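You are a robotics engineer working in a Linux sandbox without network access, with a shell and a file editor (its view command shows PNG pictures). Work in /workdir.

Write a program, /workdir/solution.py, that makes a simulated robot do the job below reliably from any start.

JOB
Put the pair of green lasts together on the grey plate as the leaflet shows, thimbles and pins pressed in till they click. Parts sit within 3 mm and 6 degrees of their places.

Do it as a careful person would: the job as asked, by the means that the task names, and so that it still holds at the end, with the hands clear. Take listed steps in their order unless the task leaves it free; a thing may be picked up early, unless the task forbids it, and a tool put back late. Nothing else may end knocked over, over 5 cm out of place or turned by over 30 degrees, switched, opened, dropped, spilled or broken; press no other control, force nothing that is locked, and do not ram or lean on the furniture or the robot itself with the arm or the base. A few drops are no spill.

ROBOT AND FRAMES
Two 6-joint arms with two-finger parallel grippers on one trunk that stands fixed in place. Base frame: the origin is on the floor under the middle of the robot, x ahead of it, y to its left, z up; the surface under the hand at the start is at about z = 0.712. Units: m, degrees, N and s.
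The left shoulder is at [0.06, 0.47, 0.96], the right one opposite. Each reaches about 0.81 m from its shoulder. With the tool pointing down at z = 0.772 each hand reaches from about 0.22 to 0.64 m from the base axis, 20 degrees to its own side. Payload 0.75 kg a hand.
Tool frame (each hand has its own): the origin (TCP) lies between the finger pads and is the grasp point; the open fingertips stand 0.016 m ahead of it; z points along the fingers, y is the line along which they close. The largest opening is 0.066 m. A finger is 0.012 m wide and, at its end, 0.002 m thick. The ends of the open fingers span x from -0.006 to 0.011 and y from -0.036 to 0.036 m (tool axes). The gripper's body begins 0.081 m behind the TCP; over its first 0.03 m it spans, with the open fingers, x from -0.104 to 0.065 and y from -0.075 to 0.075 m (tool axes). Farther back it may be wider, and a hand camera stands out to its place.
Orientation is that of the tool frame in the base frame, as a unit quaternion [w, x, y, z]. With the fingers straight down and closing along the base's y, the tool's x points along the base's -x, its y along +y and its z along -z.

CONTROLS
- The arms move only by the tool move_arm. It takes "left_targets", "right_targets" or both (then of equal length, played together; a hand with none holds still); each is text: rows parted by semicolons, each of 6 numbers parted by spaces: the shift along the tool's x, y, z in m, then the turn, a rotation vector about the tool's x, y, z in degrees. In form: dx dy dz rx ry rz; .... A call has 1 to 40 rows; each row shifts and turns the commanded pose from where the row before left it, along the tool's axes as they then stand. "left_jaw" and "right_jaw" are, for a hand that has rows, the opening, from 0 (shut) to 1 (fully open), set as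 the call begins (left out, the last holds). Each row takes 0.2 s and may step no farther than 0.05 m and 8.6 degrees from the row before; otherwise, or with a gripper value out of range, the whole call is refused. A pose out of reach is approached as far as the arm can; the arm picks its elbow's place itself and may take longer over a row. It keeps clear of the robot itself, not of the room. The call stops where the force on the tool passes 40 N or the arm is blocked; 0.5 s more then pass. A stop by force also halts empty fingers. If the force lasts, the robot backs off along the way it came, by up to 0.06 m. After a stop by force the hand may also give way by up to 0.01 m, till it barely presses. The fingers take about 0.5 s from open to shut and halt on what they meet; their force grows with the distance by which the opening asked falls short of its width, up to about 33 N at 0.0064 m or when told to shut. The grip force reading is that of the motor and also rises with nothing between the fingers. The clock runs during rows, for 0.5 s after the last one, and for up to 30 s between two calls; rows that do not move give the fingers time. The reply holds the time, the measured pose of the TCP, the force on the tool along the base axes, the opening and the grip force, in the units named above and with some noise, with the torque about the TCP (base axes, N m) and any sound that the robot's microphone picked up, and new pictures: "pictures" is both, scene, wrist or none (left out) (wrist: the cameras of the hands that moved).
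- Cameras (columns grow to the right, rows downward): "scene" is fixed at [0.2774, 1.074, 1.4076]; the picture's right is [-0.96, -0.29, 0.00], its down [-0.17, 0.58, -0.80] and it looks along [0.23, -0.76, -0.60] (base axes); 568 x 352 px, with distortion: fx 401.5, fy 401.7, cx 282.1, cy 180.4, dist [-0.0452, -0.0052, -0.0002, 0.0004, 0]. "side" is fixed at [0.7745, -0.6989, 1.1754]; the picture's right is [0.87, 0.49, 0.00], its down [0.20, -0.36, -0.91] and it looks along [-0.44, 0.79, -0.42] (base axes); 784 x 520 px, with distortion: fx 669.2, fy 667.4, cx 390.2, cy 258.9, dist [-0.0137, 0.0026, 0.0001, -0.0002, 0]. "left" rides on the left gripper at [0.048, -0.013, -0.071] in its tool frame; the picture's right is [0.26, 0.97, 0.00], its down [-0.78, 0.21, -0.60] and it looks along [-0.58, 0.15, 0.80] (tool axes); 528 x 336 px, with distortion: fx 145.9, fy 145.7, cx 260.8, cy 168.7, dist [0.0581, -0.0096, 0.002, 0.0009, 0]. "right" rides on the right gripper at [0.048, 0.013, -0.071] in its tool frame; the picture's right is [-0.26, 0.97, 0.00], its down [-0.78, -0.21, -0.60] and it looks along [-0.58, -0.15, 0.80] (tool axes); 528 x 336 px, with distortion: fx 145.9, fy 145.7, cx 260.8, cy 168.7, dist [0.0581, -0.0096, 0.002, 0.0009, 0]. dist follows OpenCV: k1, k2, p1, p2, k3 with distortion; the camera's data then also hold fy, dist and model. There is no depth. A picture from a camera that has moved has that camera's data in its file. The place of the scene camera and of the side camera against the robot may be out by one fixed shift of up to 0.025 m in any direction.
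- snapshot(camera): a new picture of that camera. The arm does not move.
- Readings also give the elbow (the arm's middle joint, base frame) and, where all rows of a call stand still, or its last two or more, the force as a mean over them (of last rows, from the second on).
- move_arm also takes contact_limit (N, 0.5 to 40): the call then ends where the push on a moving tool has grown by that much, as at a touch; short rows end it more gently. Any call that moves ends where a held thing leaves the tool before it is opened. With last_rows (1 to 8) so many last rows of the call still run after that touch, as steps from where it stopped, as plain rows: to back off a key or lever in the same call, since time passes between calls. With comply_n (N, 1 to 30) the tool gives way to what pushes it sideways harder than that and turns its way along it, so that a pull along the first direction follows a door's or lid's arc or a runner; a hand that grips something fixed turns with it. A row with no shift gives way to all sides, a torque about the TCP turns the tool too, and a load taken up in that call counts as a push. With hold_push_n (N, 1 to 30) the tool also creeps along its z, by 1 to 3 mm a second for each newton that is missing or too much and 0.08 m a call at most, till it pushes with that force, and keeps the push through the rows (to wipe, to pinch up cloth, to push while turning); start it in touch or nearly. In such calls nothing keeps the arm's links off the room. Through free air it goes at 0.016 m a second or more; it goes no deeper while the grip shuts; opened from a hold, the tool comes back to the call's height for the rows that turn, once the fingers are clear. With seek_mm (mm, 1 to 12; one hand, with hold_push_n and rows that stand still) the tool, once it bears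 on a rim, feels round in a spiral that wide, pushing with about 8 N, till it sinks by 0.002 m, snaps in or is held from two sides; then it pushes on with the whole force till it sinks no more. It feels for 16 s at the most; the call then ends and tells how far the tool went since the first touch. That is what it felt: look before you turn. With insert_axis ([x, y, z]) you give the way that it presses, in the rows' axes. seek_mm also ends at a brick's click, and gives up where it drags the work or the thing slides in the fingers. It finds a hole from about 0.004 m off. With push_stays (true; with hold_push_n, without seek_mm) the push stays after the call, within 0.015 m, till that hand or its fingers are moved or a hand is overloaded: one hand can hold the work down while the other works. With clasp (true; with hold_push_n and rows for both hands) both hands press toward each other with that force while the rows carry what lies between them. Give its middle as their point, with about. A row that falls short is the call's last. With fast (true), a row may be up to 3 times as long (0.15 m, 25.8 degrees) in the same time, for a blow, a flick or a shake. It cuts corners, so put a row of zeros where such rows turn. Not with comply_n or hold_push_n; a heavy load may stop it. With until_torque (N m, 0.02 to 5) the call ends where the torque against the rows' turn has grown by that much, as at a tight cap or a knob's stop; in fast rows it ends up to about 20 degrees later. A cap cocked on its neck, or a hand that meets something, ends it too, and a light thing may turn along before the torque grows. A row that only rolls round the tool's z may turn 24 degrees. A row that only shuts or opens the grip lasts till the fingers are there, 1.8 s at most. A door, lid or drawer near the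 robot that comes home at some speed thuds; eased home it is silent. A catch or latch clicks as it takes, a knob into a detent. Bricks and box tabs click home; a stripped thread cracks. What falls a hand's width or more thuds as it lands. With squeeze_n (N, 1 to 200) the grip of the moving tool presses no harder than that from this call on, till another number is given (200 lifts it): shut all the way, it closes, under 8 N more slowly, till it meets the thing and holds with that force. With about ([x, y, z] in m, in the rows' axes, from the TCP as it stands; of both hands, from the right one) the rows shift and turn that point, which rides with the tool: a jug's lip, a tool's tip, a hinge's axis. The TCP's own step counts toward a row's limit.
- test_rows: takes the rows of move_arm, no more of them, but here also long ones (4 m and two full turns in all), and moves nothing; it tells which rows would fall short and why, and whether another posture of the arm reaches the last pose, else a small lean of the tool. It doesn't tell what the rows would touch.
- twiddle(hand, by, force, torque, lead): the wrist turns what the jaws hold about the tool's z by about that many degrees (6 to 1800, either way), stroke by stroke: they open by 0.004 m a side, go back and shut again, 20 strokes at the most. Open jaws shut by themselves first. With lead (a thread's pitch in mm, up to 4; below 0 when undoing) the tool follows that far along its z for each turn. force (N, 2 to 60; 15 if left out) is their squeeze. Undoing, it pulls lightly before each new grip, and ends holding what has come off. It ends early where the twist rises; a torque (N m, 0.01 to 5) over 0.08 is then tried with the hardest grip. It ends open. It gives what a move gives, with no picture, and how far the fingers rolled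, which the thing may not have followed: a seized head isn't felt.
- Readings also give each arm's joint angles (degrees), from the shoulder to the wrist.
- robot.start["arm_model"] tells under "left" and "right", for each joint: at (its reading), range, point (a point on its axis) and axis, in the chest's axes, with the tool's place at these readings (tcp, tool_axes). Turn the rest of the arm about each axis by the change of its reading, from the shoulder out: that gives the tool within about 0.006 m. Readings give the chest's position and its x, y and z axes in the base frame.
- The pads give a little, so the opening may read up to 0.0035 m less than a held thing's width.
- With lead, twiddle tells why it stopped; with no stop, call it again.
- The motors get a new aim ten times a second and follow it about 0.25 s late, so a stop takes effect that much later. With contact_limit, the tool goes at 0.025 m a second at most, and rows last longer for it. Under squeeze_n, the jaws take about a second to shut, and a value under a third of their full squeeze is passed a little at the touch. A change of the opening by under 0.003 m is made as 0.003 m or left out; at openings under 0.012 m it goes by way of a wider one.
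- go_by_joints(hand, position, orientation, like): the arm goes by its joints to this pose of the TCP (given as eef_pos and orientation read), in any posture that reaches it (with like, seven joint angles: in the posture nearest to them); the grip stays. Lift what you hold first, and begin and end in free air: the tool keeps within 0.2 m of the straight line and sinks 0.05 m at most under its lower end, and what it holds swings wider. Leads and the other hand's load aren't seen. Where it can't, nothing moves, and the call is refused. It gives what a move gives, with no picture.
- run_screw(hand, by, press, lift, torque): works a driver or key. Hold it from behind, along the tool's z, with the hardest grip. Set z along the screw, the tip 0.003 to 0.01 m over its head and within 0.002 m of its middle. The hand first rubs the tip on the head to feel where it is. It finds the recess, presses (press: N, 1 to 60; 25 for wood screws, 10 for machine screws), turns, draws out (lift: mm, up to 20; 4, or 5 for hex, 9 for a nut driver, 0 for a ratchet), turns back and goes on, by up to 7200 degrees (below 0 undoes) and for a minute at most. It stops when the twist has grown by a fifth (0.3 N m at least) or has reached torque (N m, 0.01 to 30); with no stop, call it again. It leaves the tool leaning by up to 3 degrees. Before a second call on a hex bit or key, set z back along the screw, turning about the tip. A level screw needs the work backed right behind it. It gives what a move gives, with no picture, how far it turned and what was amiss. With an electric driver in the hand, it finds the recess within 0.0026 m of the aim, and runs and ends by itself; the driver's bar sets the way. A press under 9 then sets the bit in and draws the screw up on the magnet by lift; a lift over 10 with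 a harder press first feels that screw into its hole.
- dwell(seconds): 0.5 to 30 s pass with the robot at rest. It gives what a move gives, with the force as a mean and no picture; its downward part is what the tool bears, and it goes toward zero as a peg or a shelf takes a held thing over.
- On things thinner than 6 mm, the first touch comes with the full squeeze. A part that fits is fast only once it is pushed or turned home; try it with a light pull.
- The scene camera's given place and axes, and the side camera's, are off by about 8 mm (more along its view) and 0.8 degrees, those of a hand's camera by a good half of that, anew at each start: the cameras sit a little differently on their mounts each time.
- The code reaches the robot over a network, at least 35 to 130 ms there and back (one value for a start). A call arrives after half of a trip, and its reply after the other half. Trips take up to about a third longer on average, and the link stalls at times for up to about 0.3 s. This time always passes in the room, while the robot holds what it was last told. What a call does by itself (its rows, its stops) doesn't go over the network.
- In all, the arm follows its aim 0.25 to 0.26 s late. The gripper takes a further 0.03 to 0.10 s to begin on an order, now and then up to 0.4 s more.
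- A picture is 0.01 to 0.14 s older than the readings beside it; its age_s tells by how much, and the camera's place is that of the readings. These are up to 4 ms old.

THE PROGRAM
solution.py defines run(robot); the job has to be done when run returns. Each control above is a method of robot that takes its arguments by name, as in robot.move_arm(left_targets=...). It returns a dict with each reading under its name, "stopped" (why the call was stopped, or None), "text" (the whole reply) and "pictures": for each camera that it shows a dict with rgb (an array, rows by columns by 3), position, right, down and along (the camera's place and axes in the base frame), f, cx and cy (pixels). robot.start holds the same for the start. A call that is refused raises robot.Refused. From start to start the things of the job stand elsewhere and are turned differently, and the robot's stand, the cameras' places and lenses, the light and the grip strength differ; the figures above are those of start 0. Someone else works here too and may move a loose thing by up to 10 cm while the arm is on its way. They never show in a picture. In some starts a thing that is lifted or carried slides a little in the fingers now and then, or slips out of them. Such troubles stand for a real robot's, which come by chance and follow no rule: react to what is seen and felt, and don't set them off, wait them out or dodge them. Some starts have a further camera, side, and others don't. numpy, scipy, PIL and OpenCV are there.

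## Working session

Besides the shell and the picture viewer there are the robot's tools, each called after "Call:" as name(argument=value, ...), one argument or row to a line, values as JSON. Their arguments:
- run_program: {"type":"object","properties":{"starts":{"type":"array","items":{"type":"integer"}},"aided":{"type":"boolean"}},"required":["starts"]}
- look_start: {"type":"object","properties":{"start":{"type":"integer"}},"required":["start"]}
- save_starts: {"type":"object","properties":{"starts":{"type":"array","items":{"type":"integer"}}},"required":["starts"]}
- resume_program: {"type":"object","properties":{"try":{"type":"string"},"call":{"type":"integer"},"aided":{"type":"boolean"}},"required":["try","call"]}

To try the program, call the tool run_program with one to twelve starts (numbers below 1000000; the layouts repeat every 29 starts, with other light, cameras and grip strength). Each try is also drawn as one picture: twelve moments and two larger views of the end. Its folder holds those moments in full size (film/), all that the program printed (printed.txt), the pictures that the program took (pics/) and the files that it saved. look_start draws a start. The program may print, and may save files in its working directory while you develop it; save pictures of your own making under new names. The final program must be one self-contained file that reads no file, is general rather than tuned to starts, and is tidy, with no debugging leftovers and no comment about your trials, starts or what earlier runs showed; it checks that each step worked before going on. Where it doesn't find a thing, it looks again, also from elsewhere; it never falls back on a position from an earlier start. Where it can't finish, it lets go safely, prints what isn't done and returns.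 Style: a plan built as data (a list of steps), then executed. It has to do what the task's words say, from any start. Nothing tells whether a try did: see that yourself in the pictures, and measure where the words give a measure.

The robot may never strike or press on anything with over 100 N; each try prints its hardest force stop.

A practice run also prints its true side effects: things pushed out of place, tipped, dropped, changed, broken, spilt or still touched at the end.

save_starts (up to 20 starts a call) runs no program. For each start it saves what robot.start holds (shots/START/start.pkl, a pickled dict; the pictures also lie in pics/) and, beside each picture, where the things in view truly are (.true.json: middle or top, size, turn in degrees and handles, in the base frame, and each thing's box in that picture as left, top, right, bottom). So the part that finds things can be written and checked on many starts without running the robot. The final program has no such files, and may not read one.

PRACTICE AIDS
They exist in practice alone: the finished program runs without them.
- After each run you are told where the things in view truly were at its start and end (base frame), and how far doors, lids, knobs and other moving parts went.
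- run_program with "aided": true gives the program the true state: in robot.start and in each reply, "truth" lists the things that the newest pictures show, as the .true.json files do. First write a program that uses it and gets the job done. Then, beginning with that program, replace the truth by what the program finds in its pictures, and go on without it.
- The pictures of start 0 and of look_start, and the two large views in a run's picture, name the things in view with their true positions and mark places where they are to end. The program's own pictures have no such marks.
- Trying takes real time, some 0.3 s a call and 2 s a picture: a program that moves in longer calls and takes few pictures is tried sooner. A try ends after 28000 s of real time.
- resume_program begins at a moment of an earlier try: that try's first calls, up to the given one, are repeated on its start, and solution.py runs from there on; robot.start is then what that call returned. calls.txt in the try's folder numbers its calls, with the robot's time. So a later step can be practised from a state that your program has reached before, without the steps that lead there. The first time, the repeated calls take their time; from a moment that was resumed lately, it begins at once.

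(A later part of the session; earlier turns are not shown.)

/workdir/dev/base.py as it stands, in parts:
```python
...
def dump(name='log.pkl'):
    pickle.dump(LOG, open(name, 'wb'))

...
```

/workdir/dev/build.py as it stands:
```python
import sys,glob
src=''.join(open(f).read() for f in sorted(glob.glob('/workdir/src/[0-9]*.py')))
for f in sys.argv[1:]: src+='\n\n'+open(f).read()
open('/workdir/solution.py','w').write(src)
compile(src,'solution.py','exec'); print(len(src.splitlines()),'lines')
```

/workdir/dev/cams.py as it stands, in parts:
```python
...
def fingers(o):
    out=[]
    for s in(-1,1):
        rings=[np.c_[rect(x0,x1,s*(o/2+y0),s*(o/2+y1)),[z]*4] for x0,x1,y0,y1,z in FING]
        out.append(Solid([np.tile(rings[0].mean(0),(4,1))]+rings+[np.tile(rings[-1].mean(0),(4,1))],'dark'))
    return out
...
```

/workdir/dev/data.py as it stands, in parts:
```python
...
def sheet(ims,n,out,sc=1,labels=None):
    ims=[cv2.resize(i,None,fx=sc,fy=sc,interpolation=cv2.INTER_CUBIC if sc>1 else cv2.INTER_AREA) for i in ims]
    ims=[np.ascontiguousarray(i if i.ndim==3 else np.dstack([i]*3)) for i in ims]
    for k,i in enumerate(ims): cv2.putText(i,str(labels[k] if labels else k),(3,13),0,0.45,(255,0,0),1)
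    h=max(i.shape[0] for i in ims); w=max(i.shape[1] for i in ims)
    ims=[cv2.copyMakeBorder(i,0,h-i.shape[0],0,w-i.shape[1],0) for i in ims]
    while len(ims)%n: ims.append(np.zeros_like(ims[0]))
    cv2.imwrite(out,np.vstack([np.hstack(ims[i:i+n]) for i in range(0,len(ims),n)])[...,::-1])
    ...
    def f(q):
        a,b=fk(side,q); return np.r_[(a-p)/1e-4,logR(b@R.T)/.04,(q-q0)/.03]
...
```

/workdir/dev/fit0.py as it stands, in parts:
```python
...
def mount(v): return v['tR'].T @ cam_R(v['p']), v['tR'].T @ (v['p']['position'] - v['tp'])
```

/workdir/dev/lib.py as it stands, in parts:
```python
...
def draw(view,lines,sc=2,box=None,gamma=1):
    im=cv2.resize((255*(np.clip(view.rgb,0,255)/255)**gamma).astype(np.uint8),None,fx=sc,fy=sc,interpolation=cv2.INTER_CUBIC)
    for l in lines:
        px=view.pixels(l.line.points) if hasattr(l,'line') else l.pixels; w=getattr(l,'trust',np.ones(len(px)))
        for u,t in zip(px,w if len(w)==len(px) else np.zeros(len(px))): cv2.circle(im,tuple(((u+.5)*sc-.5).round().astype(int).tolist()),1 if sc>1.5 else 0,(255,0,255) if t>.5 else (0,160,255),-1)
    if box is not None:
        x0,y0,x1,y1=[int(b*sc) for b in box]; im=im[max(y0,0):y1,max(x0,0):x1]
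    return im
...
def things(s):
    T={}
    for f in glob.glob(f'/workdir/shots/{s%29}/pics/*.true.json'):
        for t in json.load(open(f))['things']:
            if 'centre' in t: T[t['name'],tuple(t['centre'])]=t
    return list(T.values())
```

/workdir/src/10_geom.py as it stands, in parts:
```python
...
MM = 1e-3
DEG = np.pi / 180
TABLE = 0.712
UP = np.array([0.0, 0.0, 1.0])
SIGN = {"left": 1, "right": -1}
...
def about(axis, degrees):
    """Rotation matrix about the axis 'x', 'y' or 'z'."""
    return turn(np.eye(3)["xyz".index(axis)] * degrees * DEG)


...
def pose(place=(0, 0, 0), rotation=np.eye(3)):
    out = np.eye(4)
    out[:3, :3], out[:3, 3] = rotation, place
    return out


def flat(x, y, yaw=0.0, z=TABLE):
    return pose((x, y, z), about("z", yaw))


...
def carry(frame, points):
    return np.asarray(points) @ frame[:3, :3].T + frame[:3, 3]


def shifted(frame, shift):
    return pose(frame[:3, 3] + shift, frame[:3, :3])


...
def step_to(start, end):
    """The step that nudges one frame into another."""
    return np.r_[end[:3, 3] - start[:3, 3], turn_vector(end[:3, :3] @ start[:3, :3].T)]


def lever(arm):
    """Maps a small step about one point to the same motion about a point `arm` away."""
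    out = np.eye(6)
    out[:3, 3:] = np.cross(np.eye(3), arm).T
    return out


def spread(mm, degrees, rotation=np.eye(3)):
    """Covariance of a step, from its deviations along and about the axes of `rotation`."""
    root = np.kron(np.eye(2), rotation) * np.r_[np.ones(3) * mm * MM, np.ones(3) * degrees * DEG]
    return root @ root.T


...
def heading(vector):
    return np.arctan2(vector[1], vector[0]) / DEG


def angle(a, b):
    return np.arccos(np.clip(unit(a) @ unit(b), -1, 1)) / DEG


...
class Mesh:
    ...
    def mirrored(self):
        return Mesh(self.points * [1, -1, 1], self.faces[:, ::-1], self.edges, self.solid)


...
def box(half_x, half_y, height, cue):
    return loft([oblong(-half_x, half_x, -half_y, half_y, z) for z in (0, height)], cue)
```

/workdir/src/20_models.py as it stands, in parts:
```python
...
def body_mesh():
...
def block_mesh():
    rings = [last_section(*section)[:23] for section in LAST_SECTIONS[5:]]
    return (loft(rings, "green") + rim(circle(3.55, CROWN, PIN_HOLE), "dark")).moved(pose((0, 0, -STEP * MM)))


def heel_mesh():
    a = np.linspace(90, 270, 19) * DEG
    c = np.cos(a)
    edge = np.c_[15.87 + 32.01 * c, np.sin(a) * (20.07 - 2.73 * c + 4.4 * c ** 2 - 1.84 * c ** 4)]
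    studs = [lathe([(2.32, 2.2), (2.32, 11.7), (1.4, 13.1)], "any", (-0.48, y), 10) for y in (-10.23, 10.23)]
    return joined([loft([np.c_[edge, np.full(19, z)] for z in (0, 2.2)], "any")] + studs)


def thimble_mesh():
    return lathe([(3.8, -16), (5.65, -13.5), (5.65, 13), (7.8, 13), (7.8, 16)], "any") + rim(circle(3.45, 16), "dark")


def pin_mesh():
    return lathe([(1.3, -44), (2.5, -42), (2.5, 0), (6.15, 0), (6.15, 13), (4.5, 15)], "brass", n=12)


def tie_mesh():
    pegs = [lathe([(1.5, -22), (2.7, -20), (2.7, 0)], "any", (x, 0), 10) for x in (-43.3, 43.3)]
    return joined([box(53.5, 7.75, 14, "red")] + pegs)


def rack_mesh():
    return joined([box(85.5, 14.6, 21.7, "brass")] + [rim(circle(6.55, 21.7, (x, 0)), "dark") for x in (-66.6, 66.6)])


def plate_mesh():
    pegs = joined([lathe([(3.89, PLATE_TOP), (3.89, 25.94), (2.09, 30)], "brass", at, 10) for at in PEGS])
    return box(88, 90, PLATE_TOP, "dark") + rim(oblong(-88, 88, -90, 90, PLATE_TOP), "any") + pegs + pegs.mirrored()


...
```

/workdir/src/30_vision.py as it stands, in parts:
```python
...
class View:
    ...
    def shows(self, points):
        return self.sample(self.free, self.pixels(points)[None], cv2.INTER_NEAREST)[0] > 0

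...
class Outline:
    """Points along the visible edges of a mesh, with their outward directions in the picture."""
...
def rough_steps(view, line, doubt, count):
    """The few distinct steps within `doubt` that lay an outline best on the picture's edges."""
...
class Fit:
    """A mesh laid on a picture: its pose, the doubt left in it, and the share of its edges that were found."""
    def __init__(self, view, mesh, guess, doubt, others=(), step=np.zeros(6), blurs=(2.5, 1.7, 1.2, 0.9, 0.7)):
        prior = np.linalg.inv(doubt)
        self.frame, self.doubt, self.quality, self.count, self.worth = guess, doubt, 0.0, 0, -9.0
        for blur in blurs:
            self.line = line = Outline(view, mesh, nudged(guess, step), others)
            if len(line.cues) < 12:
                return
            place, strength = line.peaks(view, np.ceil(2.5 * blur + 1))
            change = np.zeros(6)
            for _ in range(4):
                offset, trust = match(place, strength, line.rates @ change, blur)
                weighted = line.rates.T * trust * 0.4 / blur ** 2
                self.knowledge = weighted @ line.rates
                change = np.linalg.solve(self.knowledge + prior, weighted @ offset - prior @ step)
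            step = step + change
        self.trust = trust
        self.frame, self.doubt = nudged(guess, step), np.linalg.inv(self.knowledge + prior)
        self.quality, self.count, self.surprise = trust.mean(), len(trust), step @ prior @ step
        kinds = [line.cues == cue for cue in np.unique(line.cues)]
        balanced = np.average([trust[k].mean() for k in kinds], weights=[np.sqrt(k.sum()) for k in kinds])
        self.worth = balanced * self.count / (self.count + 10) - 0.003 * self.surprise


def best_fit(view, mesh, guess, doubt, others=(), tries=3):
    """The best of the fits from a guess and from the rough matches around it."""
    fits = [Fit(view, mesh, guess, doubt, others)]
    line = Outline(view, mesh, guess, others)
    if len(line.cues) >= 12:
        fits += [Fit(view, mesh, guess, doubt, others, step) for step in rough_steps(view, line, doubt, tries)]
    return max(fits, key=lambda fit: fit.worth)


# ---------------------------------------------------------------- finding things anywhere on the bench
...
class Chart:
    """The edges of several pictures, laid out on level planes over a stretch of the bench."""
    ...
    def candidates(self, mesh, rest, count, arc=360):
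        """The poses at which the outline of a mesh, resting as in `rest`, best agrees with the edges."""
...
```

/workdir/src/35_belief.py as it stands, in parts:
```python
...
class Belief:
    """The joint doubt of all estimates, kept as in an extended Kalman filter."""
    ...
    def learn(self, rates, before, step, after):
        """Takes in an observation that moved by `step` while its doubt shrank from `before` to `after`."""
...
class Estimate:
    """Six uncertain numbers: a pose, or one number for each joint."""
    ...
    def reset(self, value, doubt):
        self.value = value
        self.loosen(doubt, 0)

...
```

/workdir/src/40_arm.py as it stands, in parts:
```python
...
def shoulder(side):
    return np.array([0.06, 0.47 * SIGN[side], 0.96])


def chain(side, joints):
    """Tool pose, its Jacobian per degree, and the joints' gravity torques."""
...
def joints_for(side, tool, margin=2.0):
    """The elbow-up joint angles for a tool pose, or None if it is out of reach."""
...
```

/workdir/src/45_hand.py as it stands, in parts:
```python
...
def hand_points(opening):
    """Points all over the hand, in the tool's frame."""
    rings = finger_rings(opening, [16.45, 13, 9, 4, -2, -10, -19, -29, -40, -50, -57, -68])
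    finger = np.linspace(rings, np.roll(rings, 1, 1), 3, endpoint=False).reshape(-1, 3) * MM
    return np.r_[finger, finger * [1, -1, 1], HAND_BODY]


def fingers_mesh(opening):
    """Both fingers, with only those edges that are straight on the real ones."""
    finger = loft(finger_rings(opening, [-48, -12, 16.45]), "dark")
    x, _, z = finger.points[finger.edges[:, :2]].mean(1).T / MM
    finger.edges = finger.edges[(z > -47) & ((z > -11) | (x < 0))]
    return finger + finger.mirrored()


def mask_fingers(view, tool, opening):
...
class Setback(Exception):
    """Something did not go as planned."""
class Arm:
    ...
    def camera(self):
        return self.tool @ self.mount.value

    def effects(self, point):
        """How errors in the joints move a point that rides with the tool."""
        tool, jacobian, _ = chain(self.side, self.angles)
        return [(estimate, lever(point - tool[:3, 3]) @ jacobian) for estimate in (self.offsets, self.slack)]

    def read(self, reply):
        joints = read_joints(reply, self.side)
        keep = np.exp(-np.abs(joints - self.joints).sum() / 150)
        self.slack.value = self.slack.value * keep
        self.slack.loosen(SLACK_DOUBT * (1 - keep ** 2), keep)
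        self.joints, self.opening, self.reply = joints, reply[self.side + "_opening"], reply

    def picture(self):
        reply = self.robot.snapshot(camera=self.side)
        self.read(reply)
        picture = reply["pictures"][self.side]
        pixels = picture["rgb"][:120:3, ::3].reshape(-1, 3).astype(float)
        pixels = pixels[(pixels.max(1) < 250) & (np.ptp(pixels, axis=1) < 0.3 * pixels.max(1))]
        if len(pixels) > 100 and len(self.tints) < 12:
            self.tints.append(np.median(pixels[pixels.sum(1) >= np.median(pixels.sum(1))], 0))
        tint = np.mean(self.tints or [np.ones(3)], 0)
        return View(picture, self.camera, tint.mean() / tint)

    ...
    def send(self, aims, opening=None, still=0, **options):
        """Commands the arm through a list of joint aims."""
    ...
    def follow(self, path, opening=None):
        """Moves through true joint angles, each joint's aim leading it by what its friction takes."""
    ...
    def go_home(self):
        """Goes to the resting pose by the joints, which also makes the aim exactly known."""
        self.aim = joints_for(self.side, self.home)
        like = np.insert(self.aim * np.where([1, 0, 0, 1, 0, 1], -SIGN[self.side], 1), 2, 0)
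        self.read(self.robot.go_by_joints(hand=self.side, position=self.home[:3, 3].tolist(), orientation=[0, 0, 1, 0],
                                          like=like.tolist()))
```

```bash
cd /workdir; cat > src/50_things.py <<'E'


# ---------------------------------------------------------------- the things of the job

DOWN = about("y", 180)


def at(x=0.0, y=0.0, z=0.0, yaw=0.0):
    """A level pose given in mm."""
    return flat(x * MM, y * MM, yaw, z * MM)


def lying(height, tilt):
    return pose((0, 0, height * MM), about("y", tilt))


class Kind:
    """A shape: how it rests on the bench, and in how many turns about its z it looks the same."""

    def __init__(self, mesh, rest=at(), turns=1):
        self.mesh, self.rest, self.turns = mesh, rest, turns
        self.middle = (mesh.points.min(0) + mesh.points.max(0)) / 2
        self.radius = np.linalg.norm(mesh.points - self.middle, axis=1).max()
        self.spins = [at(yaw=360 * k / turns) for k in range(turns)]


PLATE = Kind(plate_mesh())
HEEL = Kind(heel_mesh())
BODY = {"left": Kind(body_mesh()), "right": Kind(body_mesh().mirrored())}
BLOCK = {"left": Kind(block_mesh()), "right": Kind(block_mesh().mirrored())}
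THIMBLE = Kind(thimble_mesh(), lying(6.7, 85.3), 24)
PIN = Kind(pin_mesh(), at(z=47.5), 24)
TIE = Kind(tie_mesh(), at(z=26), 2)
RACK = Kind(rack_mesh(), turns=2)
REST = Kind(box(55, 13, 22, "brass"), turns=2)


class Thing:
    """A thing on the bench or in a hand; while held, its pose counts in the tool's frame."""

    def __init__(self, belief, name, kind):
        self.name, self.kind = name, kind
        self.pose = Estimate(belief, np.eye(4), spread(1, 1))
        self.known, self.seated, self.holder = False, False, None

    @property
    def frame(self):
        return self.holder.tool @ self.pose.value if self.holder else self.pose.value

    @property
    def middle(self):
        return carry(self.frame, self.kind.middle)

    @property
    def points(self):
        return carry(self.frame, self.kind.mesh.points)

    def put(self, frame, doubt):
        self.pose.reset(frame, doubt)
        self.known, self.holder = True, None


def loose_doubt(mm, degrees):
    """The doubt of a thing that may have slid and turned on what it stands on."""
    return spread([mm, mm, 0.15], [0.15, 0.15, degrees])


# ---------------------------------------------------------------- free space

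STAND_FRONT, STAND_TOP = 0.175, 0.833
CLUTTER_HEIGHT = 0.07


class Terrain:
    """The heights of everything on the bench; what lies beyond the known things counts as cluttered."""

    LOW, CELL, SHAPE = np.array([0.0, -0.9]), 2 * MM, (450, 900)

    def __init__(self, things, cleared):
        beyond = np.ones(self.SHAPE, np.uint8)
        if len(cleared):
            cv2.fillConvexPoly(beyond, cv2.convexHull(self.cells(cleared)[:, ::-1].copy()), 0)
        self.beyond = np.minimum(cv2.distanceTransform(beyond, cv2.DIST_L2, 3), 500) * self.CELL
        heights = TABLE + np.clip(1.5 * (self.beyond - 0.012), 0, CLUTTER_HEIGHT)
        heights[:int(STAND_FRONT / self.CELL) + 1] = STAND_TOP
        for thing in things:
            faces = thing.points[thing.kind.mesh.faces[thing.kind.mesh.solid]]
            tops, layer = faces[..., 2].max(1), np.zeros_like(heights)
            for k in np.argsort(tops):
                cv2.fillConvexPoly(layer, self.cells(faces[k])[:, ::-1].copy(), float(tops[k]))
            heights = np.maximum(heights, layer)
        self.near, self.wide, self.far = (cv2.dilate(heights, cv2.getStructuringElement(cv2.MORPH_ELLIPSE, (n, n)))
                                          for n in (3, 11, 25))

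    def cells(self, points):
        return np.clip(((points[..., :2] - self.LOW) / self.CELL).round(), 0, np.array(self.SHAPE) - 1).astype(np.int32)

    def gaps(self, points, heights):
        """How far each point is above one of the height maps."""
        return points[:, 2] - heights[tuple(self.cells(points).T)]

    def climb(self, points):
        """How far a set of points has to rise to travel safely."""
        return max(0.022 - self.gaps(points, self.far).min(), TABLE + CLUTTER_HEIGHT + 0.015 - points[:, 2].min(), 0)
E
cat > src/60_bench.py <<'E'


# ---------------------------------------------------------------- travelling and looking

def attitude(toward, lean, yaw):
    """A tool that points down, turned by `yaw`, with its fingers tipped by `lean` toward a heading."""
    return about("z", toward) @ about("y", -lean) @ about("z", yaw - toward) @ DOWN


class Bench:
    """Both arms and all the things."""

    def __init__(self, robot):
        self.belief = Belief()
        self.arms = {side: Arm(robot, side, self.belief) for side in SIGN}
        kinds = {"plate": PLATE, "rack": RACK, "tie": TIE, "rest": REST}
        for side in SIGN:
            kinds.update({f"{side} body": BODY[side], f"{side} block": BLOCK[side], f"{side} heel plate": HEEL,
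                          f"{side} thimble": THIMBLE, f"{side} pin": PIN})
        self.things = {name: Thing(self.belief, name, kind) for name, kind in kinds.items()}
        self.plate, self.cleared, self.active = self.things["plate"], np.zeros((0, 3)), None

    def terrain(self, without=()):
        return Terrain([t for t in self.things.values() if t.known and not t.holder and t not in without], self.cleared)

    def bulk(self, arm, opening=None):
        """Points of a hand and of what it holds, in the tool's frame."""
        points = hand_points(arm.opening if opening is None else opening)
        return np.r_[points, carry(arm.held.pose.value, arm.held.kind.mesh.points)] if arm.held else points

    def travel(self, arm, tool, opening=None):
        """Goes straight up, across above everything, and straight down to a pose."""
        if self.active not in (None, arm):
            self.park(self.active)
        self.active = arm
        terrain, bulk = self.terrain(), np.r_[self.bulk(arm), self.bulk(arm, opening)]

        def column(foot):
            rise = terrain.climb(carry(foot, bulk))
            path = [joints_for(arm.side, shifted(foot, UP * h), 0) for h in np.linspace(0, rise, int(rise / 0.02) + 2)]
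            return [angles for angles in path if angles is not None]

        up, down = [arm.angles] + column(arm.tool)[1:], column(tool)[::-1]
        if not down:
            raise Setback(f"the {arm.side} arm cannot reach a pose")
        across = np.linspace(up[-1], down[0], int(np.abs(down[0] - up[-1])[:3].max() / 3 + np.abs(down[0] - up[-1]).max() / 12) + 3)
        lifts = np.zeros(len(across))
        for k, angles in enumerate(across[1:-1], 1):
            while lifts[k] < 25 and terrain.climb(carry(chain(arm.side, angles - [0, lifts[k], 0, 0, 0, 0])[0], bulk)) > 2 * MM:
                lifts[k] += 0.5
        across[1:-1, 1] -= np.maximum.reduce([lifts[:-2], lifts[1:-1], lifts[2:]])
        if opening is not None and len(up) > 2:
            arm.follow(up[1:])
            up = up[-1:]
        arm.follow([*up[1:], *across[1:], *down[1:]], opening)

    def park(self, arm):
        self.travel(arm, arm.home)
        arm.go_home()
        self.active = None

    def viewpoint(self, arm, target, distance, yaw=None, lean=0, aside=0):
        """A reachable pose, as near as can be to the one asked, with the target in the camera's free band."""
        toward, terrain, bulk = heading(target - shoulder(arm.side)), self.terrain(), self.bulk(arm)
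        yaw = toward if yaw is None else yaw
        for more in (0, 8, 16, 24, 32, 40, 50, -10, -20):
            for spin in (0, 30, -30, 60, -60, 180):
                rotation = attitude(toward + aside * (more < 20), lean + more, yaw + spin)
                eye = target - distance * rotation @ about("y", -4)[:, 2]
                tool = pose(eye - rotation @ arm.mount.value[:3, 3], rotation)
                if joints_for(arm.side, tool, 6) is not None and terrain.gaps(carry(tool, bulk), terrain.wide).min() > 0.012:
                    return tool
        return None

    def look(self, arm, first=None):
        """Takes a picture and learns from every known thing in it; returns the view and the fits."""
        view = arm.picture()
        if arm.opening > 0.06 and np.trace(arm.mount.doubt[:3, :3]) > (0.6 * MM) ** 2:
            self.sight_fingers(view, arm)
        mask_fingers(view, arm.tool, arm.opening)
        order = sorted((t for t in self.things.values() if t.known), key=lambda t: (t is not first, -t.kind.radius))
        return view, {thing: self.sight(view, arm, thing) for thing in order}

    def sight_fingers(self, view, arm):
        """Learns where the camera sits on the hand from where it sees the fingers."""
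        tool = arm.tool
        rates = self.belief.rates([(arm.mount, -lever(tool[:3, 3] - view.camera[:3, 3]) @ np.kron(np.eye(2), tool[:3, :3]))])
        doubt = rates @ self.belief.doubt @ rates.T + spread(0.3, 0.3)
        fit = Fit(view, fingers_mesh(arm.opening), tool, doubt, blurs=(14, 12, 10, 8, 6, 5, 4, 3, 2, 1.4, 1, 0.7))
        if fit.quality > 0.6:
            self.belief.learn(rates, doubt, step_to(tool, fit.frame), fit.doubt)
            view.camera = arm.camera
        return fit

    def screens(self, view, thing, middle):
        """The triangles of other things that may hide a thing."""
        eye, out = view.camera[:3, 3], []
        for other in self.things.values():
            if other.known and other is not thing:
                rays = np.array([middle, other.middle]) - eye
                reach = np.arcsin(np.minimum([thing.kind.radius, other.kind.radius] / np.linalg.norm(rays, axis=1), 1))
                if angle(*rays) < reach.sum() / DEG:
                    out.append(other.points[other.kind.mesh.triangles])
        return out

    def sight(self, view, arm, thing):
        """Fits one thing to a fresh view, and learns from it if the fit is sound."""
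        frame, ray = thing.frame, thing.middle - view.camera[:3, 3]
        place, distance = frame[:3, 3], np.linalg.norm(ray)
        if distance > 0.26 + thing.kind.radius * 1.5 or not view.shows(thing.points[::3]).any():
            return None
        terms = [(arm.mount, -lever(place - view.camera[:3, 3]) @ np.kron(np.eye(2), arm.tool[:3, :3]))]
        terms += [(estimate, -effect) for estimate, effect in arm.effects(place)]
        if thing.holder:
            terms += [(thing.pose, np.kron(np.eye(2), thing.holder.tool[:3, :3]))] + thing.holder.effects(place)
        else:
            terms += [(thing.pose, np.eye(6))]
        rates = self.belief.rates(terms)
        blur = 0.002 * distance / thing.kind.radius
        doubt = rates @ self.belief.doubt @ rates.T + spread(1.2 * distance, blur / DEG)
        doubt[:3, :3] += np.outer(ray, ray) * blur ** 2
        fit = best_fit(view, thing.kind.mesh, frame, doubt, self.screens(view, thing, thing.middle))
        if fit.sound:
            self.belief.learn(rates, doubt, step_to(frame, fit.frame), fit.doubt)
            view.camera = arm.camera
        return fit
E
python3 - <<'E'
s=open('/workdir/src/30_vision.py').read()
s=s.replace('''        self.worth = balanced * self.count / (self.count + 10) - 0.003 * self.surprise
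''','''        self.worth = balanced * self.count / (self.count + 10) - 0.003 * self.surprise

    @property
    def sound(self):
        return self.worth > 0.42 and self.surprise < 30
''')
s=s.replace('''    fits = [Fit(view, mesh, guess, doubt, others)]
    line = Outline(view, mesh, guess, others)
    if len(line.cues) >= 12:
        fits += [Fit(view, mesh, guess, doubt, others, step) for step in rough_steps(view, line, doubt, tries)]
''','''    fits = [Fit(view, mesh, guess, doubt, others)]
    line = Outline(view, mesh, guess, others)
    if len(line.cues) >= 12:
        wobble = np.sqrt(((line.rates @ doubt) * line.rates).sum(1).mean())
        steps = rough_steps(view, line, doubt, int(np.clip(wobble, 1, 7))) if wobble > 1.2 else []
        fits += [Fit(view, mesh, guess, doubt, others, step) for step in steps]
''').replace("def best_fit(view, mesh, guess, doubt, others=(), tries=3):","def best_fit(view, mesh, guess, doubt, others=()):")
open('/workdir/src/30_vision.py','w').write(s)
E
cat > tmp/t.py <<'E'
exec(open('/workdir/dev/lib.py').read())
ims=[]
for s in(0,3,5,8,11,14,19,22,26):
    d=pickle.load(open(f'shots/{s}/start.pkl','rb'))
    class R: start=d; snapshot=lambda self,camera:d
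    b=Bench(R()); a=b.arms['left']; t0=time.time()
    v=a.picture(); f=b.sight_fingers(v,a); mask_fingers(v,a.tool,a.opening); t1=time.time()
    c=Chart([v],(.15,-.3),(.7,.35),4*MM).candidates(PLATE.mesh,PLATE.rest,3); t2=time.time()
    fs=[best_fit(v,PLATE.mesh,c[0][1]@at(yaw=k),spread([5,5,10],3)) for k in(0,90,180,270)]
    print(s,round(f.quality,2),a.mount.value[:3,3]*1e3,[(round(x,2),T[:2,3].round(2).tolist(),round(heading(T[:,0]))) for x,T in c],[round(g.worth,2) for g in fs],round(t1-t0,2),round(t2-t1,2),round(time.time()-t2,2))
    im=draw(v,[max(fs,key=lambda g:g.worth)],1); im[v.free==0]//=2; ims.append(im)
sheet(ims,3,'tmp/a.png')
E
python3 tmp/t.py
```

```text
0 0.85 [ 54.05 -14.21 -71.43] [(0.45, [0.45, 0.01], 0), (0.35, [0.39, 0.21], 180), (0.33, [0.4, 0.01], 88)] [np.float64(0.75), np.float64(0.56), np.float64(0.67), np.float64(0.56)] 0.05 0.18 0.31
3 0.82 [ 52.63 -14.52 -74.69] [(0.46, [0.45, 0.07], -176), (0.23, [0.45, 0.04], -4), (0.22, [0.44, 0.08], 92)] [np.float64(0.68), np.float64(0.56), np.float64(0.78), np.float64(0.57)] 0.04 0.18 0.73
5 0.84 [ 51.86 -15.69 -76.25] [(0.6, [0.39, -0.08], 176), (0.36, [0.41, -0.08], -92), (0.35, [0.33, 0.14], 88)] [np.float64(0.71), np.float64(0.58), np.float64(0.81), np.float64(0.58)] 0.04 0.17 0.6
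8 0.84 [ 47.69 -13.5  -73.01] [(0.47, [0.39, 0.09], 0), (0.37, [0.39, 0.18], 9), (0.35, [0.61, 0.22], 0)] [np.float64(0.75), np.float64(0.56), np.float64(0.65), np.float64(0.56)] 0.04 0.18 0.63
11 0.86 [ 49.91 -11.44 -68.09] [(0.37, [0.35, 0.02], 176), (0.34, [0.56, 0.15], 0), (0.3, [0.57, 0.03], 92)] [np.float64(0.64), np.float64(0.54), np.float64(0.71), np.float64(0.54)] 0.05 0.18 0.57
14 0.81 [ 38.19 -11.11 -66.01] [(0.55, [0.43, 0.06], 4), (0.38, [0.43, 0.08], -162), (0.34, [0.63, 0.23], 97)] [np.float64(0.73), np.float64(0.49), np.float64(0.62), np.float64(0.49)] 0.05 0.17 0.31
19 0.77 [ 47.68 -18.73 -68.73] [(0.41, [0.52, 0.22], 88), (0.36, [0.52, 0.1], 88), (0.35, [0.52, 0.19], 88)] [np.float64(0.53), np.float64(0.54), np.float64(0.53), np.float64(0.54)] 0.04 0.18 0.41
22 0.84 [ 45.17  -6.36 -72.47] [(0.58, [0.41, -0.06], 180), (0.36, [0.63, 0.06], 0), (0.35, [0.42, 0.14], 83)] [np.float64(0.69), np.float64(0.6), np.float64(0.78), np.float64(0.6)] 0.04 0.18 0.39
26 0.86 [ 48.74 -14.33 -71.13] [(0.53, [0.51, -0.09], 0), (0.37, [0.45, -0.09], 92), (0.31, [0.52, -0.07], -167)] [np.float64(0.77), np.float64(0.58), np.float64(0.67), np.float64(0.58)] 0.04 0.17 0.26
```

View /workdir/tmp/a.png

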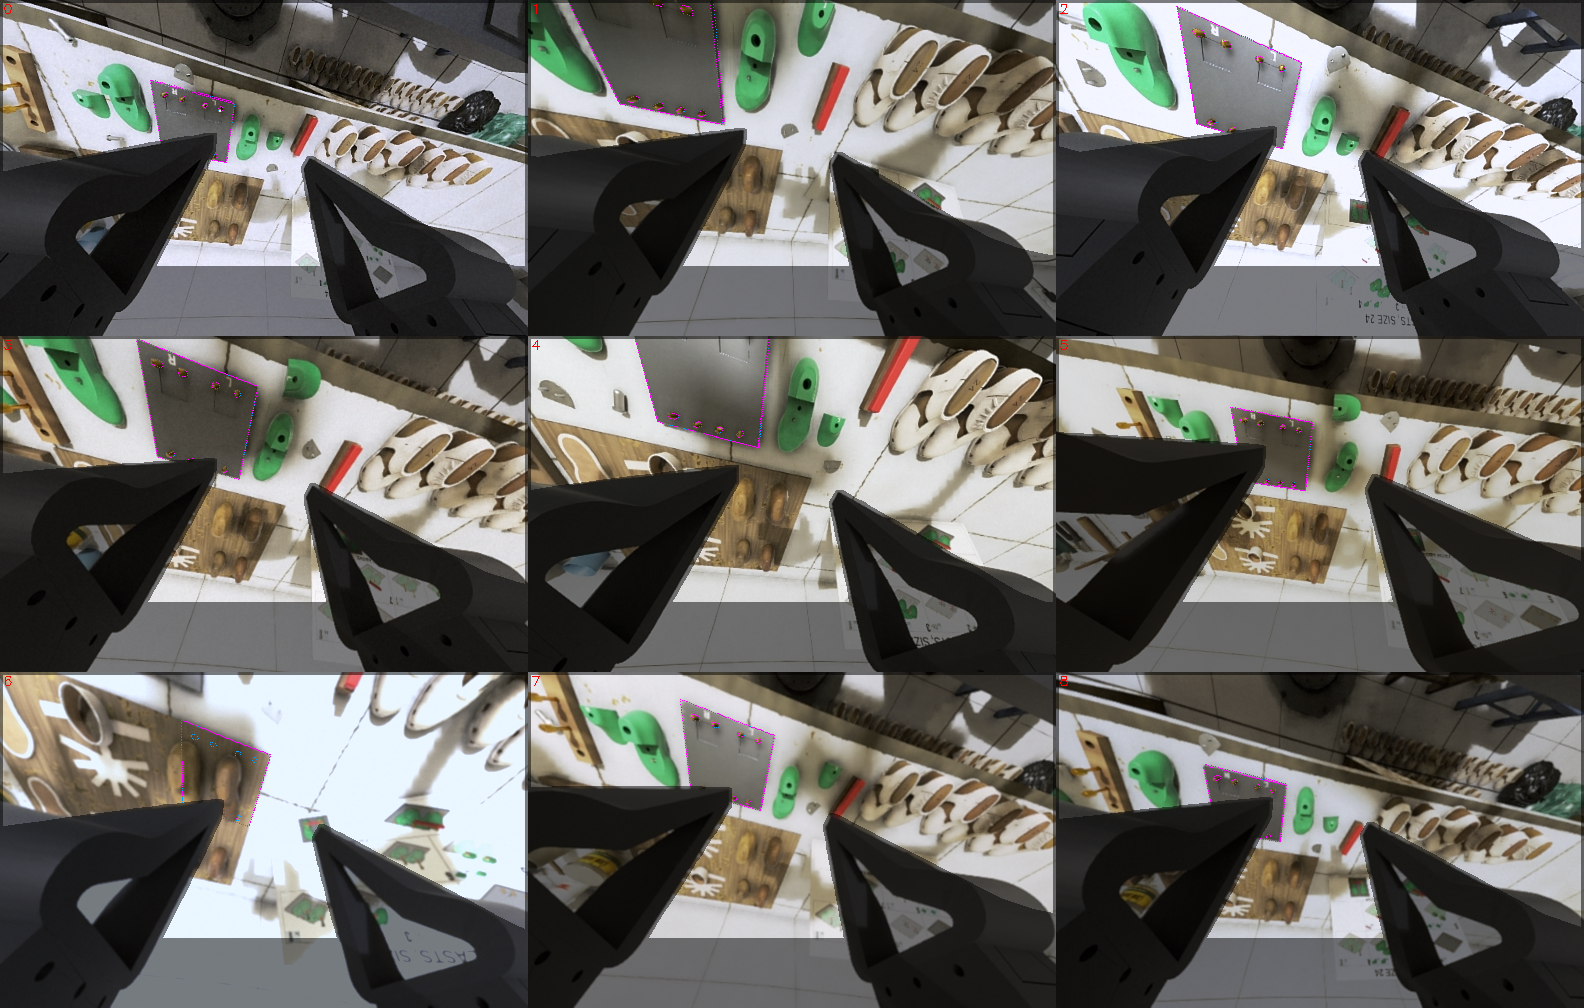

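```bash
cd /workdir; python3 - <<'E'
s=open('/workdir/src/30_vision.py').read()
s=s.replace('''self.frame, self.doubt, self.quality, self.count, self.worth = guess, doubt, 0.0, 0, -9.0''','''self.frame, self.doubt, self.count = guess, doubt, 0
        self.quality = self.weakest = self.worth = self.surprise = 0.0''')
s=s.replace('''        kinds = [line.cues == cue for cue in np.unique(line.cues)]
        balanced = np.average([trust[k].mean() for k in kinds], weights=[np.sqrt(k.sum()) for k in kinds])
        self.worth = balanced * self.count / (self.count + 10) - 0.003 * self.surprise
''','''        counts = np.bincount(line.cues)
        shares = np.bincount(line.cues, trust) / np.maximum(counts, 1)
        self.weakest = shares[counts >= min(12, counts.max())].min()
        self.worth = np.average(shares, weights=np.sqrt(counts)) * self.count / (self.count + 10) - 0.003 * self.surprise
''')
s=s.replace('''def best_fit(view, mesh, guess, doubt, others=()):
    """The best of the fits from a guess and from the rough matches around it."""
    fits = [Fit(view, mesh, guess, doubt, others)]''','''def best_fit(view, mesh, guess, doubt, others=(), hints=()):
    """The best of the fits from a guess, from hints and from the rough matches around the guess."""
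    fits = [Fit(view, mesh, guess, doubt, others, step_to(guess, start)) for start in (guess, *hints)]''')
open('/workdir/src/30_vision.py','w').write(s)
s=open('/workdir/src/60_bench.py').read()
s=s.replace('''    def look(self, arm, first=None):
        """Takes a picture and learns from every known thing in it; returns the view and the fits."""
        view = arm.picture()
        if arm.opening > 0.06 and np.trace(arm.mount.doubt[:3, :3]) > (0.6 * MM) ** 2:
            self.sight_fingers(view, arm)
        mask_fingers(view, arm.tool, arm.opening)
''','''    def photograph(self, arm):
        view = arm.picture()
        if arm.opening > 0.06 and np.trace(arm.mount.doubt[:3, :3]) > (0.4 * MM) ** 2:
            self.sight_fingers(view, arm)
        mask_fingers(view, arm.tool, arm.opening)
        return view

    def look(self, arm, first=None):
        """Takes a picture and learns from every known thing in it; returns the view and the fits."""
        view = self.photograph(arm)
''')
s=s.replace("def sight(self, view, arm, thing):","def sight(self, view, arm, thing, hints=()):").replace("self.screens(view, thing, thing.middle))","self.screens(view, thing, thing.middle), hints)")
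open('/workdir/src/60_bench.py','w').write(s)
E
cat > src/65_survey.py <<'E'


# ---------------------------------------------------------------- surveying the bench

OVERVIEWS = [(0.40, 0.02), (0.33, 0.05), (0.48, 0.05), (0.40, 0.2), (0.36, -0.12)]
# Views of the plate for calibration: distance, turn of the tool, lean, and the lean's direction.
CALIBRATION_VIEWS = [(0.24, 70, 15, 0), (0.2, 0, 32, 50), (0.2, -80, 32, -50), (0.18, -150, 15, 0), (0.17, 150, 35, 0)]
SWEEPS = {"left": (0.04, 0.115, 0.19, 0.265, 0.33), "right": (0.04, 0.115, 0.19, 0.265, 0.34, 0.41, 0.47)}


def find_plate(bench, arm):
    """Looks for the plate from high up, from one place after another."""
    plate = bench.plate
    for x, y in [plate.frame[:2, 3]] * plate.known + [(x, y * SIGN[arm.side]) for x, y in OVERVIEWS]:
        bench.travel(arm, bench.viewpoint(arm, np.array([x, y, TABLE]), 0.33, yaw=0), WIDEST)
        view = bench.photograph(arm)
        guesses = Chart([view], (0.2, -0.35), (0.7, 0.35), 4 * MM).candidates(PLATE.mesh, PLATE.rest, 3)
        fit = max((best_fit(view, PLATE.mesh, guess @ at(yaw=yaw), spread([5, 5, 10], 3))
                   for _, guess in guesses for yaw in (0, 90, 180, 270)), key=lambda fit: fit.worth)
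        if fit.weakest > 0.5 and fit.worth > 0.6:
            if not plate.known:
                plate.put(flat(*fit.frame[:2, 3], heading(fit.frame[:, 0])), loose_doubt(30, 8))
            if bench.sight(view, arm, plate, [fit.frame]).sound:
                return
    raise Setback("the plate is not in sight")


def calibrate(bench, arm):
    for distance, yaw, lean, aside in CALIBRATION_VIEWS:
        target = bench.plate.middle
        tool = bench.viewpoint(arm, target, distance, heading(target - shoulder(arm.side)) + yaw, lean, aside)
        if tool is not None:
            bench.travel(arm, tool)
            bench.look(arm)


def sweep(bench, arm):
    """Overlapping pictures of the bench, from the plate outward on the arm's own side."""
    views, sign = [], SIGN[arm.side]
    for offset in SWEEPS[arm.side]:
        tool = bench.viewpoint(arm, bench.plate.frame[:3, 3] + [0, sign * offset, 0], 0.22, -90 * sign)
        if tool is not None:
            bench.travel(arm, tool)
            views.append(bench.look(arm)[0])
    return views
E
cat > dev/rec.py <<'E'
import pickle, time, os, traceback
np.set_printoptions(precision=2, suppress=True, linewidth=200)
class Recorder:
    def __init__(s, robot):
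        s.robot, s.start, s.Refused, s.log = robot, robot.start, robot.Refused, []
        s.f = open('log.pkl', 'wb'); pickle.dump(('start', {}, robot.start), s.f); s.n = 0; s.truth = robot.start.get('truth')
    def __getattr__(s, name):
        if name.startswith('__'): raise AttributeError(name)
        def call(**kw):
            r = getattr(s.robot, name)(**kw); s.n += 1
            pickle.dump((name, kw, r), s.f); s.f.flush(); s.truth = r.get('truth') or s.truth
            return r
        return call
E
cat > dev/s1.py <<'E'
def run(robot):
    robot=Recorder(robot); b=Bench(robot)
    for a in b.arms.values(): a.go_home()
    for a in b.arms.values():
        find_plate(b,a); calibrate(b,a); sweep(b,a)
    print(b.plate.frame[:2,3]*1e3,heading(b.plate.frame[:,0]))
E
python3 dev/build.py dev/rec.py dev/s1.py
```

```text
1079 lines
```

Call:
run_program(
  starts=[0,19],
  aided=true,
)

```text
start 0: the program crashed; ended at 13 s after 5 calls; force stops 0; side effects: none; picture: runs/011_start0/film.png
truly, at the start (base frame, m): heel plate middle [0.535, 0.26, 0.718], turned 24.0 degrees; left last body middle [0.449, 0.161, 0.744], turned 1.0 degrees; left instep block middle [0.445, 0.239, 0.727], turned 3.0 degrees; heel plate middle [0.333, -0.005, 0.718], turned -8.0 degrees; right last body middle [0.422, -0.118, 0.744], turned 1.0 degrees; right instep block middle [0.457, -0.199, 0.727], turned 1.0 degrees; pair tie middle [0.4, 0.308, 0.734], turned -2.0 degrees; steel thimble middle [0.533, -0.179, 0.719], turned 14.0 degrees; brass pin middle [0.437, -0.306, 0.745], turned -101.0 degrees; steel thimble middle [0.324, -0.207, 0.719], turned 143.0 degrees; brass pin middle [0.48, -0.314, 0.745], turned -101.0 degrees; pairing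 plate middle [0.454, 0.02, 0.727], turned -90.0 degrees; pin rack middle [0.459, -0.31, 0.723], turned -101.0 degrees; tie rest middle [0.4, 0.308, 0.723], turned -2.0 degrees; heel strap middle [0.356, 0.404, 0.765], turned to 0.0 degrees (shut 0.0, open 150.0); right shoe last middle [0.407, 0.403, 0.748], turned -2.0 degrees
truly, at the end (base frame, m): heel plate middle [0.535, 0.26, 0.718], turned 24.0 degrees; left last body middle [0.449, 0.161, 0.744], turned 1.0 degrees; left instep block middle [0.445, 0.239, 0.727], turned 3.0 degrees; heel plate middle [0.333, -0.005, 0.718], turned -8.0 degrees; right last body middle [0.422, -0.118, 0.744], turned 1.0 degrees; right instep block middle [0.457, -0.199, 0.727], turned 1.0 degrees; pair tie middle [0.4, 0.308, 0.734], turned -2.0 degrees; steel thimble middle [0.533, -0.179, 0.719], turned 14.0 degrees; brass pin middle [0.437, -0.306, 0.745], turned -101.0 degrees; steel thimble middle [0.324, -0.207, 0.719], turned 143.0 degrees; brass pin middle [0.48, -0.314, 0.745], turned -101.0 degrees; pairing plate middle [0.454, 0.02, 0.727], turned -90.0 degrees; pin rack middle [0.459, -0.31, 0.723], turned -101.0 degrees; left shoe last middle [0.69, 0.089, 0.749], turned -3.0 degrees; tie rest middle [0.4, 0.308, 0.723], turned -2.0 degrees; right shoe last middle [0.685, 0.181, 0.749], turned 3.0 degrees
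truly, parts that move: heel strap turns from 0 (shut) to 150 (open) degrees: 0 at the start, 0 to 0 on the way, 0 at the end; heel strap turns from 0 (shut) to 150 (open) degrees: 0 at the start, 0 to 0 on the way, 0 at the end; heel strap turns from 0 (shut) to 150 (open) degrees: 0 at the start, 0 to 0 on the way, 0 at the end
Traceback (most recent call last):
  File "solution.py", line 1078, in run
    find_plate(b,a); calibrate(b,a); sweep(b,a)
    ~~~~~~~~~~^^^^^
  File "solution.py", line 1027, in find_plate
    view = bench.photograph(arm)
  File "solution.py", line 957, in photograph
    view = arm.picture()
  File "solution.py", line 695, in picture
    self.read(reply)
    ~~~~~~~~~^^^^^^^
  File "solution.py", line 687, in read
    joints = read_joints(reply, self.side)
  File "solution.py", line 588, in read_joints
    joints = np.delete(reply[side + "_joint angles"], 2) * np.where([1, 0, 0, 1, 0, 1], -SIGN[side], 1)
                       ~~~~~^^^^^^^^^^^^^^^^^^^^^^^^
KeyError: 'left_joint angles'

start 19: the program crashed; ended at 14 s after 5 calls; force stops 0; side effects: none; picture: runs/011_start19/film.png
truly, at the start (base frame, m): heel plate middle [0.372, 0.283, 0.718], turned -16.0 degrees; left last body middle [0.259, 0.213, 0.743], turned 180.0 degrees; left instep block middle [0.266, 0.295, 0.727], turned 4.0 degrees; heel plate middle [0.213, -0.294, 0.718], turned -66.0 degrees; right last body middle [0.323, -0.075, 0.744], turned -2.0 degrees; right instep block middle [0.212, -0.161, 0.727], turned 17.0 degrees; pair tie middle [0.271, 0.381, 0.734], turned 1.0 degrees; steel thimble middle [0.35, -0.323, 0.719], turned 113.0 degrees; brass pin middle [0.282, -0.225, 0.745], turned -90.0 degrees; steel thimble middle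 [0.378, -0.269, 0.719], turned -158.0 degrees; brass pin middle [0.326, -0.225, 0.745], turned -90.0 degrees; right shoe last middle [0.535, 0.231, 0.749], turned 3.0 degrees; left shoe last middle [0.54, 0.139, 0.749], turned -3.0 degrees; pairing plate middle [0.304, 0.07, 0.727], turned -90.0 degrees; pin rack middle [0.304, -0.225, 0.723], turned -90.0 degrees; tie rest middle [0.271, 0.381, 0.723], turned 1.0 degrees
truly, at the end (base frame, m): heel plate middle [0.372, 0.283, 0.718], turned -16.0 degrees; left last body middle [0.259, 0.213, 0.743], turned 180.0 degrees; left instep block middle [0.266, 0.295, 0.727], turned 4.0 degrees; heel plate middle [0.213, -0.294, 0.718], turned -66.0 degrees; right last body middle [0.323, -0.075, 0.744], turned -2.0 degrees; right instep block middle [0.212, -0.161, 0.727], turned 17.0 degrees; pair tie middle [0.271, 0.381, 0.734], turned 1.0 degrees; steel thimble middle [0.35, -0.323, 0.719], turned 113.0 degrees; brass pin middle [0.282, -0.225, 0.745], turned -90.0 degrees; steel thimble middle [0.378, -0.269, 0.719], turned -158.0 degrees; brass pin middle [0.326, -0.225, 0.745], turned -90.0 degrees; pairing plate middle [0.304, 0.07, 0.727], turned -90.0 degrees; left shoe last middle [0.54, 0.139, 0.749], turned -3.0 degrees; sandal upper middle [0.54, -0.02, 0.723], its own corners [[0.488, -0.106, 0.719], [0.615, -0.069, 0.719], [0.615, 0.029, 0.719], [0.473, 0.067, 0.719]], 100% lying open; pin rack middle [0.304, -0.225, 0.723], turned -90.0 degrees; right shoe last middle [0.535, 0.231, 0.749], turned 3.0 degrees
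truly, parts that move: heel strap turns from 0 (shut) to 150 (open) degrees: 0 at the start, 0 to 0 on the way, 0 at the end; heel strap turns from 0 (shut) to 150 (open) degrees: 0 at the start, 0 to 0 on the way, 0 at the end
Traceback (most recent call last):
  File "solution.py", line 1078, in run
    find_plate(b,a); calibrate(b,a); sweep(b,a)
    ~~~~~~~~~~^^^^^
  File "solution.py", line 1027, in find_plate
    view = bench.photograph(arm)
  File "solution.py", line 957, in photograph
    view = arm.picture()
  File "solution.py", line 695, in picture
    self.read(reply)
    ~~~~~~~~~^^^^^^^
  File "solution.py", line 687, in read
    joints = read_joints(reply, self.side)
  File "solution.py", line 588, in read_joints
    joints = np.delete(reply[side + "_joint angles"], 2) * np.where([1, 0, 0, 1, 0, 1], -SIGN[side], 1)
                       ~~~~~^^^^^^^^^^^^^^^^^^^^^^^^
KeyError: 'left_joint angles'
```

```bash
cd /workdir; python3 - <<'E'
s=open('/workdir/src/45_hand.py').read()
s=s.replace('''        reply = self.robot.snapshot(camera=self.side)
        self.read(reply)
        picture = reply["pictures"][self.side]
''','''        self.send([], still=1, pictures="wrist")
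        picture = self.reply["pictures"][self.side]
''')
open('/workdir/src/45_hand.py','w').write(s)
E
python3 dev/build.py dev/rec.py dev/s1.py
```

```text
1078 lines
```

Call:
run_program(
  starts=[19],
  aided=true,
)

```text
start 19: the program ran to its end; ended at 159 s after 55 calls; force stops 0; side effects: none; picture: runs/012_start19/film.png
truly, at the start (base frame, m): heel plate middle [0.372, 0.283, 0.718], turned -16.0 degrees; left last body middle [0.259, 0.213, 0.743], turned 180.0 degrees; left instep block middle [0.266, 0.295, 0.727], turned 4.0 degrees; heel plate middle [0.213, -0.294, 0.718], turned -66.0 degrees; right last body middle [0.323, -0.075, 0.744], turned -2.0 degrees; right instep block middle [0.212, -0.161, 0.727], turned 17.0 degrees; pair tie middle [0.271, 0.381, 0.734], turned 1.0 degrees; steel thimble middle [0.35, -0.323, 0.719], turned 113.0 degrees; brass pin middle [0.282, -0.225, 0.745], turned -90.0 degrees; steel thimble middle [0.378, -0.269, 0.719], turned -158.0 degrees; brass pin middle [0.326, -0.225, 0.745], turned -90.0 degrees; right shoe last middle [0.535, 0.231, 0.749], turned 3.0 degrees; left shoe last middle [0.54, 0.139, 0.749], turned -3.0 degrees; pairing plate middle [0.304, 0.07, 0.727], turned -90.0 degrees; pin rack middle [0.304, -0.225, 0.723], turned -90.0 degrees; tie rest middle [0.271, 0.381, 0.723], turned 1.0 degrees
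truly, at the end (base frame, m): heel plate middle [0.372, 0.283, 0.718], turned -16.0 degrees; left last body middle [0.259, 0.213, 0.743], turned 180.0 degrees; left instep block middle [0.266, 0.295, 0.727], turned 4.0 degrees; heel plate middle [0.213, -0.294, 0.718], turned -66.0 degrees; right last body middle [0.323, -0.075, 0.744], turned -2.0 degrees; right instep block middle [0.212, -0.161, 0.727], turned 17.0 degrees; pair tie middle [0.271, 0.381, 0.734], turned 1.0 degrees; steel thimble middle [0.35, -0.323, 0.719], turned 113.0 degrees; brass pin middle [0.282, -0.225, 0.745], turned -90.0 degrees; steel thimble middle [0.378, -0.269, 0.719], turned -158.0 degrees; brass pin middle [0.326, -0.225, 0.745], turned -90.0 degrees; pin rack middle [0.304, -0.225, 0.723], turned -90.0 degrees; right outsole middle [0.53, -0.405, 0.718], turned 0.0 degrees; heel strap middle [0.206, 0.454, 0.765], turned to 0.0 degrees (shut 0.0, open 150.0); last cradle middle [0.54, -0.295, 0.74], turned 0.0 degrees; right shoe last middle [0.257, 0.453, 0.748], turned -2.0 degrees
truly, parts that move: heel strap turns from 0 (shut) to 150 (open) degrees: 0 at the start, 0 to 0 on the way, 0 at the end; heel strap turns from 0 (shut) to 150 (open) degrees: 0 at the start, 0 to 0 on the way, 0 at the end; heel strap turns from 0 (shut) to 150 (open) degrees: 0 at the start, 0 to 0 on the way, 0 at the end
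[307.56  67.63] -0.1819387617892178
```

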